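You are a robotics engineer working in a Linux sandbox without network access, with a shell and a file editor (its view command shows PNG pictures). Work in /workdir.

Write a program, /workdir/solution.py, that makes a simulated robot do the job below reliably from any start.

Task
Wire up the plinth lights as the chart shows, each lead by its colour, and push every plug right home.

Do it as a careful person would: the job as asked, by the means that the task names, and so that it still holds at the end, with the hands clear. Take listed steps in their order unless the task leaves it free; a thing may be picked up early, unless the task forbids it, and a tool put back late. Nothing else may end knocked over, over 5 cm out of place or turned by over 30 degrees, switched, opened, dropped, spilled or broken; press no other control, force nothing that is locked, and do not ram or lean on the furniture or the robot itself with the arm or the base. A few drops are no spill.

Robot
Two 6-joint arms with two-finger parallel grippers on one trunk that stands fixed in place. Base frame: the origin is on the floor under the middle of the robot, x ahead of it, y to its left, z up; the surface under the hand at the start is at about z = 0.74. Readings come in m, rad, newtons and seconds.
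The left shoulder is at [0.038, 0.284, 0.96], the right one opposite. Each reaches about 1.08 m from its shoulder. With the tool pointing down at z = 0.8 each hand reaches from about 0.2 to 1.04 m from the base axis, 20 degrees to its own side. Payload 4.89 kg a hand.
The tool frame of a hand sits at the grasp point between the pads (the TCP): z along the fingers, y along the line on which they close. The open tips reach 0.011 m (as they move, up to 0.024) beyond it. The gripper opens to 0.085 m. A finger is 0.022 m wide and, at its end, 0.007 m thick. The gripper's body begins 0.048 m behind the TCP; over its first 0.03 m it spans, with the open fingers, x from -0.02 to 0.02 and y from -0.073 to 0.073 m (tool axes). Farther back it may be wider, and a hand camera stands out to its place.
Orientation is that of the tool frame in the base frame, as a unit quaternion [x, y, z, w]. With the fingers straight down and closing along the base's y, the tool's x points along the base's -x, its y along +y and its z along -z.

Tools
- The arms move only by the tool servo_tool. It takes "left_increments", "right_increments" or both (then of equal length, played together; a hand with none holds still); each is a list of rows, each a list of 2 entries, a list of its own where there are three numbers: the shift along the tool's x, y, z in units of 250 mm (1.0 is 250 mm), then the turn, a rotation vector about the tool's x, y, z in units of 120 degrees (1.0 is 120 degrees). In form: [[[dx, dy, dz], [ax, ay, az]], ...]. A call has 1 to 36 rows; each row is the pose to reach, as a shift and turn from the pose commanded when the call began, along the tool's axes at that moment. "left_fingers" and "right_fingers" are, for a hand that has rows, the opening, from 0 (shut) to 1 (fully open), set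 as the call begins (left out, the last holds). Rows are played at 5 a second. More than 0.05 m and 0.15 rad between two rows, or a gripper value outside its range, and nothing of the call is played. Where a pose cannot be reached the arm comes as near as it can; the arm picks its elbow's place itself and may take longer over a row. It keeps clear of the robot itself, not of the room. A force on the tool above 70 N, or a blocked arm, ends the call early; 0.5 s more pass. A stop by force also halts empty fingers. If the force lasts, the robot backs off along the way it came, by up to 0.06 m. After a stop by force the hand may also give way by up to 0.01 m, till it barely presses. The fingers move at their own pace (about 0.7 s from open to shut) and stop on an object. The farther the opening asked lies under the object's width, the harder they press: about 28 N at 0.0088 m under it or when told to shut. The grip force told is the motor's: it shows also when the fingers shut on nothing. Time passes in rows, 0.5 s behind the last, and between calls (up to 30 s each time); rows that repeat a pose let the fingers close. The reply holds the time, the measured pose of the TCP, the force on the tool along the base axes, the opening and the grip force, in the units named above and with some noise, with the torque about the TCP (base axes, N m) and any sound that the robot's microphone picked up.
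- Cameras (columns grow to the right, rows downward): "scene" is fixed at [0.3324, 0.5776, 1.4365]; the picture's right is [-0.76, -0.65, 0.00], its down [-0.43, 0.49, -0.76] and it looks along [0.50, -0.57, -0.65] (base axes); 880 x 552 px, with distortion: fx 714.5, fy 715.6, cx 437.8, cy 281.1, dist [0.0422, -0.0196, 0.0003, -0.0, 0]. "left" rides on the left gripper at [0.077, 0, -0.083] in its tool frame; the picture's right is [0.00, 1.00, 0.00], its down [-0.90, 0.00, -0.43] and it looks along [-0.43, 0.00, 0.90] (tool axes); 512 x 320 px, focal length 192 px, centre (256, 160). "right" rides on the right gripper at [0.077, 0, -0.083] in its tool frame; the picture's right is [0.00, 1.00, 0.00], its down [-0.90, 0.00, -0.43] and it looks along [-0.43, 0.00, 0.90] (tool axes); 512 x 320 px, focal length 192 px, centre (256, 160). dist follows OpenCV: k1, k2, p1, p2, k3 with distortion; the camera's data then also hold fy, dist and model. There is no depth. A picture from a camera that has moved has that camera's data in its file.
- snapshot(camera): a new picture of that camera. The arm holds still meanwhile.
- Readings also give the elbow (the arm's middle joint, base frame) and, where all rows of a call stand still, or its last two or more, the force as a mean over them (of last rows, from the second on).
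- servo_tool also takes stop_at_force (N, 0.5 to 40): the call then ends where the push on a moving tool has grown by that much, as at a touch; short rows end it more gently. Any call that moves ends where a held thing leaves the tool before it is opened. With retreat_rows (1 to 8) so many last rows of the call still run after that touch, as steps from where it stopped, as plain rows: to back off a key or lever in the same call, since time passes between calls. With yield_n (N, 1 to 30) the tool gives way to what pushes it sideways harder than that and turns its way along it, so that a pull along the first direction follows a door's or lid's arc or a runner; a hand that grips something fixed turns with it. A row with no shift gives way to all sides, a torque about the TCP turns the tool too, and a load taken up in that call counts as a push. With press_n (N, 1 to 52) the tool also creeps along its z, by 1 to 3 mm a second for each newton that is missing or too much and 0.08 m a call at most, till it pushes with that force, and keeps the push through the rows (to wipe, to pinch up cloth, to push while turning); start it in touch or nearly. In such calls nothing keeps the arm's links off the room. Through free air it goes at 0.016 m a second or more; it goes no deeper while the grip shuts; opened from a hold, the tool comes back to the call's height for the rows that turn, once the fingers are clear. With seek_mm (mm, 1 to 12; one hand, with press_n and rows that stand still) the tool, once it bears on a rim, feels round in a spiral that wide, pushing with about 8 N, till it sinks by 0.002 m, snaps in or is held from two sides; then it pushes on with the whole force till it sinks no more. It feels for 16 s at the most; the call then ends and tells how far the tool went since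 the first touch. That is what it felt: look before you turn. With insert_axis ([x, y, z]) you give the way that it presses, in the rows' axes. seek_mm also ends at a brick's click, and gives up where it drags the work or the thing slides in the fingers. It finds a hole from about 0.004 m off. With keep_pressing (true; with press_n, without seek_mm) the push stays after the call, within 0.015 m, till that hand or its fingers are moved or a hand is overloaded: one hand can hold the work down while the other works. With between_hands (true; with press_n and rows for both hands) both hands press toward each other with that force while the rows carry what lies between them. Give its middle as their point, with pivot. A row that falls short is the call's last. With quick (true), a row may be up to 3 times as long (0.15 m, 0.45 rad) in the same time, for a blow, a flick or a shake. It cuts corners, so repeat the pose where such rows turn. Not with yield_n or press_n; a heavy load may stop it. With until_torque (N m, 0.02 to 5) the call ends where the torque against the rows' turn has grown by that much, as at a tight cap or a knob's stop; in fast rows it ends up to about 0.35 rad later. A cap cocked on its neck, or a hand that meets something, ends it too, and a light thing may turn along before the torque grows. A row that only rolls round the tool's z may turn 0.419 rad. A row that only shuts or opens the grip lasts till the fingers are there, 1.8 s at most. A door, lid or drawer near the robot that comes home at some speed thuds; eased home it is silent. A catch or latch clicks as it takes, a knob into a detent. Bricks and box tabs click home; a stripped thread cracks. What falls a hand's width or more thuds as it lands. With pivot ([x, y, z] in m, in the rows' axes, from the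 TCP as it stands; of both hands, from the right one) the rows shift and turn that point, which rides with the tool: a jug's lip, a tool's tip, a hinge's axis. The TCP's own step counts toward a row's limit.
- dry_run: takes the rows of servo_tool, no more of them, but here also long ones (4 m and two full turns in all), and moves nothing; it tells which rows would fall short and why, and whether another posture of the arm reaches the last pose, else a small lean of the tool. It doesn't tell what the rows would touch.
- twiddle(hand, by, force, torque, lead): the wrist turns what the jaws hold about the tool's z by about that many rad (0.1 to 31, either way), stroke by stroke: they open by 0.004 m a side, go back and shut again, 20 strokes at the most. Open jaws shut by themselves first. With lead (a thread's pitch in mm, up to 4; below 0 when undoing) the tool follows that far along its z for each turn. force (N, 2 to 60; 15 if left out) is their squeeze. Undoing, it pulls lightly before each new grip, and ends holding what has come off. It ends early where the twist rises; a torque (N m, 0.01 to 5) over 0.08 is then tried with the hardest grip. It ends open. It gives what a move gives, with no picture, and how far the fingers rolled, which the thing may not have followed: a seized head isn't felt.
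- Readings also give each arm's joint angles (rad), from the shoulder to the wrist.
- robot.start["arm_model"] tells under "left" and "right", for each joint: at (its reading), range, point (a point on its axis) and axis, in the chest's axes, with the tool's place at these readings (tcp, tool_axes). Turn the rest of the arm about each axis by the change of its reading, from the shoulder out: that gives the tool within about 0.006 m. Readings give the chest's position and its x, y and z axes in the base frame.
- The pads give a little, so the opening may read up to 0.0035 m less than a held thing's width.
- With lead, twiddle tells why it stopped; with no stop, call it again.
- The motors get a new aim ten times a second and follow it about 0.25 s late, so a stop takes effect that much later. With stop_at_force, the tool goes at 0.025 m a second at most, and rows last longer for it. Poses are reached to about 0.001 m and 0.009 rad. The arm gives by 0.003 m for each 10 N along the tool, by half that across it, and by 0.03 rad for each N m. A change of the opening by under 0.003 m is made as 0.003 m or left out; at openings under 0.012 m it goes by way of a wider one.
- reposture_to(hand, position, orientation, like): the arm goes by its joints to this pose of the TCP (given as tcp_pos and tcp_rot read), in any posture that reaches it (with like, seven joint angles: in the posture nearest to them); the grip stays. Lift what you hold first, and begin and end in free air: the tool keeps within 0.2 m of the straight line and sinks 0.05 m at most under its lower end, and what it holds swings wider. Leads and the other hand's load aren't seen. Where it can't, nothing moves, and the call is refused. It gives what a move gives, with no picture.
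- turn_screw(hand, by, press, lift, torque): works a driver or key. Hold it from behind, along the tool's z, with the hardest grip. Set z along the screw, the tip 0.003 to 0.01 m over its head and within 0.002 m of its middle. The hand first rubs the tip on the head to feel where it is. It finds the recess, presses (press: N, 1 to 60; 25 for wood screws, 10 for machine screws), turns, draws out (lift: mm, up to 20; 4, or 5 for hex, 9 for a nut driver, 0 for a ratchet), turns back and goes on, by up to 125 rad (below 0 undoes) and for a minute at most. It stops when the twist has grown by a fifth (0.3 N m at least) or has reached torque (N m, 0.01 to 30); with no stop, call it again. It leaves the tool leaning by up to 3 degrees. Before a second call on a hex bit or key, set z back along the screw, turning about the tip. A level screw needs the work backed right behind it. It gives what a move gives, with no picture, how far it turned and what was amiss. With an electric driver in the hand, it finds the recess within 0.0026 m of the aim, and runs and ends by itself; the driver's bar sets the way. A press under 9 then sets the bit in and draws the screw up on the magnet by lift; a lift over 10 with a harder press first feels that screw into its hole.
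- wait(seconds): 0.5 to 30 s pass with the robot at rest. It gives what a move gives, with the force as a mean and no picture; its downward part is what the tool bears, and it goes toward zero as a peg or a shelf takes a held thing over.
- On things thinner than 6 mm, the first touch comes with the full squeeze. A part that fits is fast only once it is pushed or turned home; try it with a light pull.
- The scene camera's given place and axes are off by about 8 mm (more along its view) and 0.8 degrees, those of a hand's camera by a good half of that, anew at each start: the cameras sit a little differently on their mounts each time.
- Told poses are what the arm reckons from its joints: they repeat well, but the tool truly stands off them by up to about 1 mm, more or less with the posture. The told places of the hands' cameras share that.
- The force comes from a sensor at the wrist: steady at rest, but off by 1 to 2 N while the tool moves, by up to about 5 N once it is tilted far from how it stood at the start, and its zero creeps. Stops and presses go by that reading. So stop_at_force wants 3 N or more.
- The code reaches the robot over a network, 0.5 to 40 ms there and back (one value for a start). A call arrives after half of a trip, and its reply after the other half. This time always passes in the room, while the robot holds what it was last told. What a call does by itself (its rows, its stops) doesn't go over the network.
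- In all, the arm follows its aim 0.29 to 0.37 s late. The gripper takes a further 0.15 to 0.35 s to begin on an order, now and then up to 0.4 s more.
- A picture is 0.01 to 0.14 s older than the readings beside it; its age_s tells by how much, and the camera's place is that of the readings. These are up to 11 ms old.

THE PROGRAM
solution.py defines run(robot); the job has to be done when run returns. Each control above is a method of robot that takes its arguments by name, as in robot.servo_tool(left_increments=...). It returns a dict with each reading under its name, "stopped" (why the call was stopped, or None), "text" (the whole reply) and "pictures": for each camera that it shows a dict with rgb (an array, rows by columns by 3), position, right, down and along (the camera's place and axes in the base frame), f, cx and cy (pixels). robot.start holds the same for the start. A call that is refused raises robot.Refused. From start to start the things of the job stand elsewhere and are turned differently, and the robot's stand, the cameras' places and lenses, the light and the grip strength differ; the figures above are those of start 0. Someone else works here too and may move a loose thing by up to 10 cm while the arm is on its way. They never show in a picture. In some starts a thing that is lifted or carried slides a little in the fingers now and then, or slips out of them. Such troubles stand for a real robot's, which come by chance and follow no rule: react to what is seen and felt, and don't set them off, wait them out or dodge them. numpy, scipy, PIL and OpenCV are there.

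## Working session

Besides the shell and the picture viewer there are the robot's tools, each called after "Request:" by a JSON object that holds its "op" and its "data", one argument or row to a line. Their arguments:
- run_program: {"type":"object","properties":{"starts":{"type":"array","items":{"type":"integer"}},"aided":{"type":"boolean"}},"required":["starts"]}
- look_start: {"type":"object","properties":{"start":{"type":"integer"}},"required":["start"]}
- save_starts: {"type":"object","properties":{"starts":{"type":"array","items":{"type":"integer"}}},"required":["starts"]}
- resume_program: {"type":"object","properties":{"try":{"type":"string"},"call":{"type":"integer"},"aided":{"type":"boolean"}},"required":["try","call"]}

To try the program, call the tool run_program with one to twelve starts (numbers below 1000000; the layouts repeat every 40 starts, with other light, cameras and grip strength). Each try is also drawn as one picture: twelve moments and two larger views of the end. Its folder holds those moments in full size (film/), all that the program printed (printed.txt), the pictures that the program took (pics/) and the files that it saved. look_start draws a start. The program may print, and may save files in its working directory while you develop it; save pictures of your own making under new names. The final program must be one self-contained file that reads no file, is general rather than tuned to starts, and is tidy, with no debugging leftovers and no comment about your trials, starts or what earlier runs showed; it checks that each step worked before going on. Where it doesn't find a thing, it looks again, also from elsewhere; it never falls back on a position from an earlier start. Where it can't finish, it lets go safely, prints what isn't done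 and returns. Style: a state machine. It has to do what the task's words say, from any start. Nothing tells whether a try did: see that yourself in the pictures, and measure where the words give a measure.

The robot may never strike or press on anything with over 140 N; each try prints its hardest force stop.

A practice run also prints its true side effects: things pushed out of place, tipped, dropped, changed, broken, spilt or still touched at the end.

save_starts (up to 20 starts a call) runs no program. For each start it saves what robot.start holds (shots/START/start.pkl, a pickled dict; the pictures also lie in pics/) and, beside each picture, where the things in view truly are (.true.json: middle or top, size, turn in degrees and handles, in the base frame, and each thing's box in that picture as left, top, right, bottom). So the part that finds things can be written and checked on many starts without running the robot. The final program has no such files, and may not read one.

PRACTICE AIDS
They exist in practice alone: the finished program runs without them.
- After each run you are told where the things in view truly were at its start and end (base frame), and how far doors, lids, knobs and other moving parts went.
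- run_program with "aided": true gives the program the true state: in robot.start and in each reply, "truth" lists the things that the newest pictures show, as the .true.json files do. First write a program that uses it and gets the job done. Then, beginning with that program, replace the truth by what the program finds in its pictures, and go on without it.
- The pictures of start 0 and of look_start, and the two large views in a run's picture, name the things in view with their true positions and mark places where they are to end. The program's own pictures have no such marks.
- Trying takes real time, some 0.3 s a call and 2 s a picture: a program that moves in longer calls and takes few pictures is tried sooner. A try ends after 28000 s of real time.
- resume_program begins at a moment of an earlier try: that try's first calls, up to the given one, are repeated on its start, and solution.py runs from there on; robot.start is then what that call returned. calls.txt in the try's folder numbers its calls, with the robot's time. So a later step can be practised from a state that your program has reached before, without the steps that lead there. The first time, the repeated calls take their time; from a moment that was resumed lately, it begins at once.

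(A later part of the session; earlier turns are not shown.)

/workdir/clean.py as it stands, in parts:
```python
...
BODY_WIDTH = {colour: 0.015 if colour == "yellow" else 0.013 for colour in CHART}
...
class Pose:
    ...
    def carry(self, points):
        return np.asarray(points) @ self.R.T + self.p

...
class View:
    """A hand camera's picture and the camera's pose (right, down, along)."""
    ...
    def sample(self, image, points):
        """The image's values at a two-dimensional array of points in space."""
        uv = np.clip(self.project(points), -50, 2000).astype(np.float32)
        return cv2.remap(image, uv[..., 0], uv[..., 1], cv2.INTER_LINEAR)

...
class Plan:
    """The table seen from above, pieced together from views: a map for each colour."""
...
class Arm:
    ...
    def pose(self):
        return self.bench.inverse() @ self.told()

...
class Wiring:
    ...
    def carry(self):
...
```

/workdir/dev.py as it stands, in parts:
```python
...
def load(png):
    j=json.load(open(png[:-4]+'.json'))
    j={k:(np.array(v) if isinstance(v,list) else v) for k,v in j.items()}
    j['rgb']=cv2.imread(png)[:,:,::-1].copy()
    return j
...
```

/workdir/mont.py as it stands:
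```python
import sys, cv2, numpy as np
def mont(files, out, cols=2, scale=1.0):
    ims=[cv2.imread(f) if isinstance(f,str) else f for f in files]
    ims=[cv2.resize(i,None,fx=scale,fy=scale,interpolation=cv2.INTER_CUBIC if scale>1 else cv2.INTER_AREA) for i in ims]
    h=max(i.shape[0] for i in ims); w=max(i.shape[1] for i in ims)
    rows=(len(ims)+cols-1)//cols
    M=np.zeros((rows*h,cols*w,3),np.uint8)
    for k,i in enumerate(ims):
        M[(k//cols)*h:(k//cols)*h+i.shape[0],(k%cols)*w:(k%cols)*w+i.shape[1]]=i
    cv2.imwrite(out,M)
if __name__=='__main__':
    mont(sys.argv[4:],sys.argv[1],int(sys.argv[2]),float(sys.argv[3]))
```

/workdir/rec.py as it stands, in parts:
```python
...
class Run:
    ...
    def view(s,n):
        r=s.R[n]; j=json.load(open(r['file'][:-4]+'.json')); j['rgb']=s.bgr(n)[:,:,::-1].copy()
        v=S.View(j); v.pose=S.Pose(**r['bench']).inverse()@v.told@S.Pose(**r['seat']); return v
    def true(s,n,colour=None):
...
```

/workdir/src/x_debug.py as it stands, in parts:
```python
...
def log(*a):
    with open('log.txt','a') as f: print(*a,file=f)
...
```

```bash
cd /workdir && cat runs/009_start4/log.txt | sed 's/stopped in row.*as much as was asked.*/STOP/' | grep -v "^right_\|^chest\|joint angles\|elbow" | cut -c1-420
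```

```text
offset 0 0.001
    1 t=141 tcp [-35.8, 162.4, 55.6] F [0.1, -0.0, -0.2] w 12.8 g 31.3  
    2 t=142 tcp [-35.1, 161.6, 55.4] F [-0.1, -0.3, -0.2] w 12.8 g 31.0  
    3 t=145 tcp [-28.2, 161.8, 54.9] F [-4.6, 0.6, -1.2] w 12.8 g 30.3  
    4 t=146 tcp [-35.3, 161.7, 55.3] F [0.6, 0.1, -0.3] w 12.8 g 30.3  
offset 0 0.0017
    5 t=148 tcp [-35.3, 161.9, 56.2] F [0.6, 0.1, -0.9] w 12.8 g 31.2  
    6 t=149 tcp [-35.3, 161.9, 56.1] F [0.4, -0.0, -0.5] w 12.8 g 31.2  
    7 t=152 tcp [-28.8, 162.3, 55.4] F [-3.1, 0.0, -1.9] w 12.8 g 30.8  
    8 t=153 tcp [-36.1, 162.1, 56.5] F [0.3, -0.0, -0.4] w 12.8 g 31.0  
offset 0 0.0025
    9 t=154 tcp [-35.4, 161.2, 57.4] F [0.2, 0.1, -0.5] w 12.8 g 30.8  
    10 t=155 tcp [-35.2, 162.8, 57.1] F [0.1, -0.5, -0.6] w 12.8 g 31.0  
    11 t=158 tcp [-28.7, 162.0, 55.1] F [-3.6, -0.7, -2.9] w 12.8 g 30.4  
    12 t=160 tcp [-35.2, 162.3, 56.8] F [0.2, -0.0, -0.4] w 12.8 g 30.9  
offset 0 -0.001
    13 t=161 tcp [-35.6, 161.9, 53.5] F [-0.1, -0.3, 0.1] w 12.8 g 30.7  
    14 t=162 tcp [-35.7, 161.8, 53.5] F [-0.6, 0.0, -0.1] w 12.8 g 30.9  
    15 t=165 tcp [-28.2, 162.6, 54.5] F [-4.9, -0.3, 2.4] w 12.8 g 30.4  
    16 t=167 tcp [-35.5, 162.3, 53.5] F [0.6, -0.3, -0.1] w 12.8 g 31.1  
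offset 0 -0.0017
    17 t=168 tcp [-35.8, 162.5, 53.3] F [0.4, -0.1, 0.1] w 12.8 g 31.1  
    18 t=169 tcp [-35.2, 161.7, 52.3] F [0.2, 0.1, -0.1] w 12.8 g 30.5  
    19 t=171 tcp [-31.5, 161.3, 52.0] F [0.2, 0.2, 0.0] w 12.8 g 30.9 STOP
    20 t=173 tcp [-35.2, 162.6, 53.6] F [0.4, -0.1, -0.3] w 12.8 g 31.1  
offset 0 -0.0025
    21 t=174 tcp [-35.3, 162.7, 52.6] F [0.3, -0.1, 0.2] w 12.8 g 30.7  
    22 t=175 tcp [-35.2, 161.2, 51.9] F [-0.2, 0.5, 0.0] w 12.8 g 30.6  
    23 t=177 tcp [-31.5, 161.9, 51.7] F [-0.9, -0.4, -0.1] w 12.8 g 30.7 STOP
    24 t=178 tcp [-35.3, 161.8, 51.7] F [-0.0, -0.1, -0.1] w 12.8 g 31.3  
offset 0.0012 0
    25 t=180 tcp [-35.2, 162.9, 54.8] F [0.6, -0.1, -0.4] w 12.8 g 30.7  
    26 t=181 tcp [-35.8, 163.6, 55.0] F [0.4, -0.5, 0.1] w 12.8 g 31.2  
    27 t=184 tcp [-28.5, 162.6, 54.7] F [-3.4, -2.9, 0.1] w 12.8 g 30.5  
    28 t=185 tcp [-34.9, 163.4, 54.7] F [0.7, -0.0, -0.4] w 12.8 g 30.9  
offset 0.002 0
    29 t=186 tcp [-35.5, 164.3, 54.7] F [-0.0, -0.1, -0.7] w 12.8 g 31.0  
    30 t=188 tcp [-35.4, 164.4, 54.7] F [0.3, -0.2, -0.3] w 12.8 g 30.9  
    31 t=190 tcp [-28.0, 162.7, 55.0] F [-4.6, -2.4, 2.2] w 12.8 g 31.0  
    32 t=192 tcp [-35.6, 163.3, 54.1] F [1.0, 0.3, -0.3] w 12.8 g 31.1  
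offset -0.0012 0
    33 t=193 tcp [-35.1, 161.3, 53.8] F [1.1, 0.1, -0.6] w 12.8 g 30.9  
    34 t=194 tcp [-36.0, 160.4, 55.0] F [0.7, 0.5, -0.6] w 12.8 g 30.8  
    35 t=197 tcp [-28.2, 161.9, 54.7] F [-4.4, 3.6, 0.9] w 12.8 g 31.1  
    36 t=198 tcp [-35.0, 160.6, 54.9] F [0.6, 0.1, -0.5] w 12.8 g 30.5  
offset -0.002 0
    37 t=200 tcp [-35.9, 159.7, 55.0] F [0.5, -0.1, -0.3] w 12.8 g 30.9  
    38 t=201 tcp [-35.1, 160.6, 55.0] F [0.1, 0.2, -0.6] w 12.8 g 30.8  
    39 t=203 tcp [-30.7, 160.6, 54.6] F [-0.1, 0.1, -0.5] w 12.8 g 30.0 STOP
    40 t=204 tcp [-35.2, 160.2, 54.5] F [0.9, -0.5, -0.1] w 12.8 g 30.5  
seek 0 0.003
    41 t=206 tcp [-35.0, 161.4, 57.6] F [-0.0, -0.3, -0.4] w 12.8 g 30.9  
    42 t=207 tcp [-32.8, 162.0, 57.3] F [0.1, -0.0, -0.4] w 12.8 g 31.1  
    43 t=210 tcp [-21.5, 161.9, 56.0] F [-1.5, 0.0, 0.0] w 12.8 g 30.9 stopped in row 3 (left hand): it sank and bears again, or is held from two sides; the commanded pose is now the measured one 169]
left joints allow a turn about the tool's z of: [3.142, -2.967]
the left tool went since the first touch: [0.0089, -0.0002, 0.0003]
stopped in row 3 (left hand): it sank and bears again, or is held from two sides; the commanded pose is now the measured one
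    44 look true [-18.5, 162.4, 34.9] yaw 0 tilt 87 true-est [0.6, 0.3, -0.3]
time_s: 210.4
left_tcp_pos: [0.8845, 0.2115, 0.7961]
left_tcp_rot: [0.0, 0.999, 0.004, 0.05]
left_ft_force: [-1.5, 0.0, 0.0]
left_mean force: [-5.93, -0.11, -0.77]
left_torque: [-0.01, 0.03, 0.03]
left_grip_width: 0.0128
left_grip_force: 30.9
left joints allow a turn about the tool's z of: [3.142, -2.967]
the left tool went since the first touch: [0.0089, -0.0002, 0.0003]
stopped in row 3 (left hand): it sank and bears again, or is held from two sides; the commanded pose is now the measured one
    45 t=214 tcp [-39.4, 161.7, 55.6] F [0.7, -0.2, -0.6] w 12.8 g 31.1  
    46 look true [-36.5, 162.4, 34.9] yaw 0 tilt 87 true-est [0.5, 0.5, 0.1]
seek 0.003 -0.003
    47 t=215 tcp [-35.2, 165.0, 51.7] F [0.1, -0.5, -0.4] w 12.8 g 30.6  
    48 t=216 tcp [-32.6, 164.5, 51.8] F [-0.1, -0.2, -0.3] w 12.8 g 31.2  
left joints allow a turn about the tool's z of: [3.142, -2.967]
the left tool went since the first touch: [0.01, -0.0029, 0.0043]
stopped in row 3 (left hand): it sank and bears again, or is held from two sides; the commanded pose is now the measured one
    50 look true [-18.5, 162.4, 34.9] yaw 0 tilt 87 true-est [0.6, 0.2, -0.1]
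time_s: 222.7
left_tcp_pos: [0.8843, 0.2117, 0.7958]
left_tcp_rot: [0.0, 0.998, 0.003, 0.055]
left_ft_force: [-1.2, 0.0, 0.4]
left_mean force: [-6.81, 0.16, 0.25]
left_torque: [-0.02, -0.06, 0.0]
left_grip_width: 0.0128
left_grip_force: 30.6
left joints allow a turn about the tool's z of: [3.142, -2.967]
the left tool went since the first touch: [0.01, -0.0029, 0.0043]
stopped in row 3 (left hand): it sank and bears again, or is held from two sides; the commanded pose is now the measured one
    51 t=226 tcp [-39.4, 162.4, 55.8] F [0.7, -0.1, 0.1] w 12.8 g 30.8  
    52 look true [-36.5, 162.4, 34.9] yaw 0 tilt 87 true-est [0.3, -0.1, -0.2]
    53 t=227 tcp [-35.7, 161.9, 54.8] F [-0.2, 0.0, -0.4] w 12.8 g 30.5  
    54 t=228 tcp [-35.8, 161.9, 54.8] F [0.2, 0.2, -0.7] w 12.8 g 31.1  
    55 t=234 tcp [-14.9, 162.1, 54.2] F [-0.3, 0.0, 2.3] w 12.8 g 30.9 STOP
time_s: 234.1
left_tcp_pos: [0.8911, 0.2117, 0.7943]
left_tcp_rot: [0.0, 0.998, 0.002, 0.058]
left_ft_force: [-0.3, 0.0, 2.3]
left_torque: [-0.02, -0.09, 0.04]
left_grip_width: 0.0128
left_grip_force: 30.9
left joints allow a turn about the tool's z of: [3.142, -2.967]
heard: snap
STOP
    56 look true [-14.5, 162.4, 33.9] yaw 0 tilt 90 true-est [-2.3, 0.2, 0.4]
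    57 t=237 tcp [-12.8, 161.9, 53.9] F [-45.4, 4.7, 9.5] w 12.8 g 30.8  
time_s: 237.0
left_tcp_pos: [0.8932, 0.2115, 0.794]
left_tcp_rot: [0.001, 0.999, 0.004, 0.039]
left_ft_force: [-45.4, 4.7, 9.5]
left_mean force: [-38.04, 3.86, 8.4]
left_torque: [0.1, 0.63, 0.07]
left_grip_width: 0.0128
left_grip_force: 30.8
left joints allow a turn about the tool's z of: [3.142, -2.967]
    58 look true [-14.5, 162.4, 33.9] yaw 0 tilt 90 true-est [-3.6, 0.3, 0.8]
```

```bash
cd /workdir && cat > t3.py <<'EOF'
from rec import *
from scipy import ndimage
def plug_edges(view, colour, plug):
    sight=plug.p-view.pose.p; sight/=np.linalg.norm(sight)
    across=plug.R[:,1]; up=np.cross(sight,across)
    ts=np.arange(-0.034,0.034,0.00025); half=S.BODY_WIDTH[colour]/2
    def profile(offsets):
        rgb=view.sample(view.rgb,plug.p+ts[:,None,None]*up+np.array(offsets)[None,:,None]*across)
        if colour in('black','white'):
            return np.log(rgb.mean(axis=(1,2))+8)*(1 if colour=='white' else -1)
        r,g,b=np.log(rgb.mean(1)+8).T
        return {'red':r-(g+b)/2,'green':g-(r+b)/2,'blue':b-(r+g)/2,'yellow':(r+g)/2-b}[colour]
    front=-ndimage.gaussian_filter1d(profile([s*o for s in(-1,1) for o in(0.003,0.0037,0.0044,0.005)]),2.5,order=1)
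    rear=ndimage.gaussian_filter1d(profile([s*(half-o) for s in(-1,1) for o in(0.001,0.0015,0.002)]),2.5,order=1)
    def place(p): 
        d=p-view.pose.p; return (d@up)/(d@sight)*np.linalg.norm(plug.p-view.pose.p)
    A=place(plug.carry([0.014,0,0.0065])); C=place(plug.carry([-0.014,0,-0.0065]))
    sc=np.sqrt(np.maximum(front,0)[:,None]*np.maximum(rear,0)[None,:])*np.exp(-0.5*((ts[:,None]-ts[None,:]-(A-C))/0.004)**2)*np.exp(-0.5*((ts[:,None]+ts[None,:]-A-C)/0.025)**2)
    i,j=np.unravel_index(sc.argmax(),sc.shape)
    return (ts[i]-A)*1000,(ts[j]-C)*1000,front[i]*10,rear[j]*10
if __name__=='__main__':
  for d in ('008_start14','008_start4','008_start9'):
    r=Run(d)
    for n,x in r.R.items():
        if x['state'] in('grasp','carry') and x['held'] and x['opening']>0.01:
            est=S.Pose(**x['tool'])@S.Pose(**x['held'])
            T=r.true(n,x['colour']); c,p,yaw,t=min(T,key=lambda q:np.linalg.norm(q[1]-est.p))
            print(d,n,x['state'],x['colour'],'true-est',((p-est.p)@est.R*1000).round(1),t['tilt'],'edges vs truth',np.round(plug_edges(r.view(n),x['colour'],S.Pose(est.p+est.R@(((p-est.p)@est.R)*[1,0,1]),est.R)),1))
EOF
python3 t3.py
cat > t4.py <<'EOF'
import pickle,numpy as np,cv2,itertools
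import clean as S
from scipy import ndimage
def lies_over(P,upper,lower):
    low=P.maps[lower]>0.45; top=P.maps[upper]>0.5
    if upper in('black','white') and lower not in ('black','white'): top=ndimage.binary_dilation(top,iterations=2)
    between=np.zeros_like(low)
    for ang in np.arange(0,np.pi,np.pi/16):
        for reach in (5,9):
            st=np.rint(reach*np.array([np.cos(ang),np.sin(ang)])).astype(int); st2=np.rint((reach+3)*np.array([np.cos(ang),np.sin(ang)])).astype(int)
            between|=np.roll(low,st,(0,1))&np.roll(low,-st,(0,1))&np.roll(low,st2,(0,1))&np.roll(low,-st2,(0,1))
    return int(np.sum(between&top&(P.maps[lower]<0.3)))
for s in [4,9,10,14,17,22,15,29]:
    D=pickle.load(open(f'runs/007_start{s}/views.pkl','rb'))
    V=[S.View(pic,S.Pose(**pose)) for tag,pic,pose,bench,truth in D[:4]]
    P=S.Plan(V[:4],(-0.3,0.0),(-0.5,0.4))
    print(s,[(a,b,lies_over(P,a,b),lies_over(P,b,a)) for a,b in itertools.combinations(S.CHART,2) if lies_over(P,a,b)+lies_over(P,b,a)>0])
EOF
python3 t4.py
```

```text
008_start14 34 grasp black true-est [-1.7 -0.3  0.5] 90 edges vs truth [-1.8 -3.6  1.8  0.4]
008_start14 36 carry black true-est [-2.1  0.7  0.7] 90 edges vs truth [-1.5  0.9  1.4  1.6]
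008_start14 38 carry black true-est [-1.6 -0.2  0. ] 90 edges vs truth [0.9 1.4 1.  1.6]
008_start14 70 grasp black true-est [-1.6 -0.3  0.5] 90 edges vs truth [-1.5  0.6  1.6  0.5]
008_start14 72 carry black true-est [-1.6 -0.1  0.2] 90 edges vs truth [-1.3  0.9  1.7  1.8]
008_start14 74 carry black true-est [-1.1 -0.2 -0.1] 90 edges vs truth [-1.5  0.6  1.3  1.6]
008_start4 34 grasp black true-est [-1.1  0.7  0.4] 90 edges vs truth [-1.2 -1.6  1.4  0.4]
008_start4 36 carry black true-est [-1.5 -0.3 -0.7] 90 edges vs truth [0.  2.2 0.9 2.4]
008_start4 38 carry black true-est [-1.2 -0.4  0.4] 90 edges vs truth [-0.7  0.9  1.   2.3]
008_start4 70 grasp black true-est [-1.3  0.3  0.4] 90 edges vs truth [-1.4  0.1  1.6  0.5]
008_start4 72 carry black true-est [-1.7 -0.1 -0.5] 90 edges vs truth [-0.   2.2  1.4  2.6]
008_start4 74 carry black true-est [-1.7 -0.   0.1] 90 edges vs truth [-0.5  1.4  0.9  2.3]
008_start4 106 grasp white true-est [0.7 0.5 0.4] 90 edges vs truth [-10.2  -6.6   0.    0.3]
008_start4 108 carry white true-est [0.4 0.3 0. ] 90 edges vs truth [8.5 8.2 0.2 0.2]
008_start4 110 carry white true-est [-0.1  0.8 -0.4] 90 edges vs truth [-0.2  1.7  0.5  0.1]
008_start4 161 grasp white true-est [ 2.5 -0.9  1.4] 91 edges vs truth [-1.   0.7  0.5  0.1]
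008_start4 186 grasp white true-est [5.4 0.1 0.4] 90 edges vs truth [16.1 16.8  0.1  0.4]
008_start4 188 carry white true-est [4.7 0.5 0.1] 90 edges vs truth [-17.9 -13.7   0.4   0.1]
008_start4 190 carry white true-est [ 5.4 -0.3  0.5] 90 edges vs truth [17.9 17.3  0.7  0.8]
008_start9 34 grasp white true-est [ 0.4  0.1 -0.6] 90 edges vs truth [0.2 1.2 0.7 1.4]
008_start9 36 carry white true-est [-0.5  0.6 -0.4] 90 edges vs truth [-0.1 -3.3  0.4  0.1]
008_start9 38 carry white true-est [ 0.  -0.1 -1.1] 90 edges vs truth [ 0.4 -1.1  0.6  0. ]
008_start9 70 grasp black true-est [-1.4  0.8 -0.6] 90 edges vs truth [-0.6  1.2  1.5  0.6]
008_start9 72 carry black true-est [-1.2  0.5 -1.3] 90 edges vs truth [-0.4  1.7  1.3  1.7]
008_start9 74 carry black true-est [-1.4 -0.3 -1.1] 90 edges vs truth [0.4 2.  0.8 1.8]
008_start9 201 grasp black true-est [ 1.8 -0.1 -0.6] 90 edges vs truth [-0.7  1.3  1.4  0.8]
008_start9 203 carry black true-est [ 1.9  0.  -1.1] 90 edges vs truth [-0.5  1.8  1.4  1.7]
008_start9 205 carry black true-est [ 2.2  0.3 -0.6] 90 edges vs truth [-0.7  1.5  1.1  1.7]
008_start9 237 grasp white true-est [-0.3 -0.1 -0.6] 90 edges vs truth [0.1 1.7 0.7 0.6]
008_start9 239 carry white true-est [-0.2 -0.3 -1.3] 90 edges vs truth [5.6 2.2 0.3 0.4]
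008_start9 241 carry white true-est [-0.  -0.1 -0.9] 90 edges vs truth [-0.4  2.   0.4  0.1]
008_start9 273 grasp red true-est [0.3 0.9 0.7] 90 edges vs truth [-1.4  0.4  1.2  1. ]
008_start9 275 carry red true-est [0.1 0.7 0.3] 90 edges vs truth [-1.2  1.1  1.4  1.4]
008_start9 277 carry red true-est [0.3 0.4 0.5] 90 edges vs truth [-1.2  0.9  0.9  1.4]
4 [('black', 'white', 0, 35), ('black', 'red', 0, 2), ('black', 'green', 1, 0), ('blue', 'green', 7, 0)]
9 [('black', 'red', 4, 15), ('black', 'green', 0, 1)]
10 [('black', 'white', 4, 0), ('black', 'red', 8, 0), ('black', 'blue', 0, 1), ('yellow', 'red', 6, 0)]
14 [('black', 'blue', 3, 0)]
17 []
22 [('black', 'green', 0, 3), ('yellow', 'green', 1, 4)]
15 [('black', 'white', 0, 8), ('black', 'yellow', 3, 0), ('black', 'red', 1, 0), ('black', 'green', 2, 0), ('blue', 'green', 8, 0)]
29 [('black', 'white', 3, 1), ('black', 'red', 0, 16), ('black', 'blue', 4, 0), ('yellow', 'green', 9, 14)]
```

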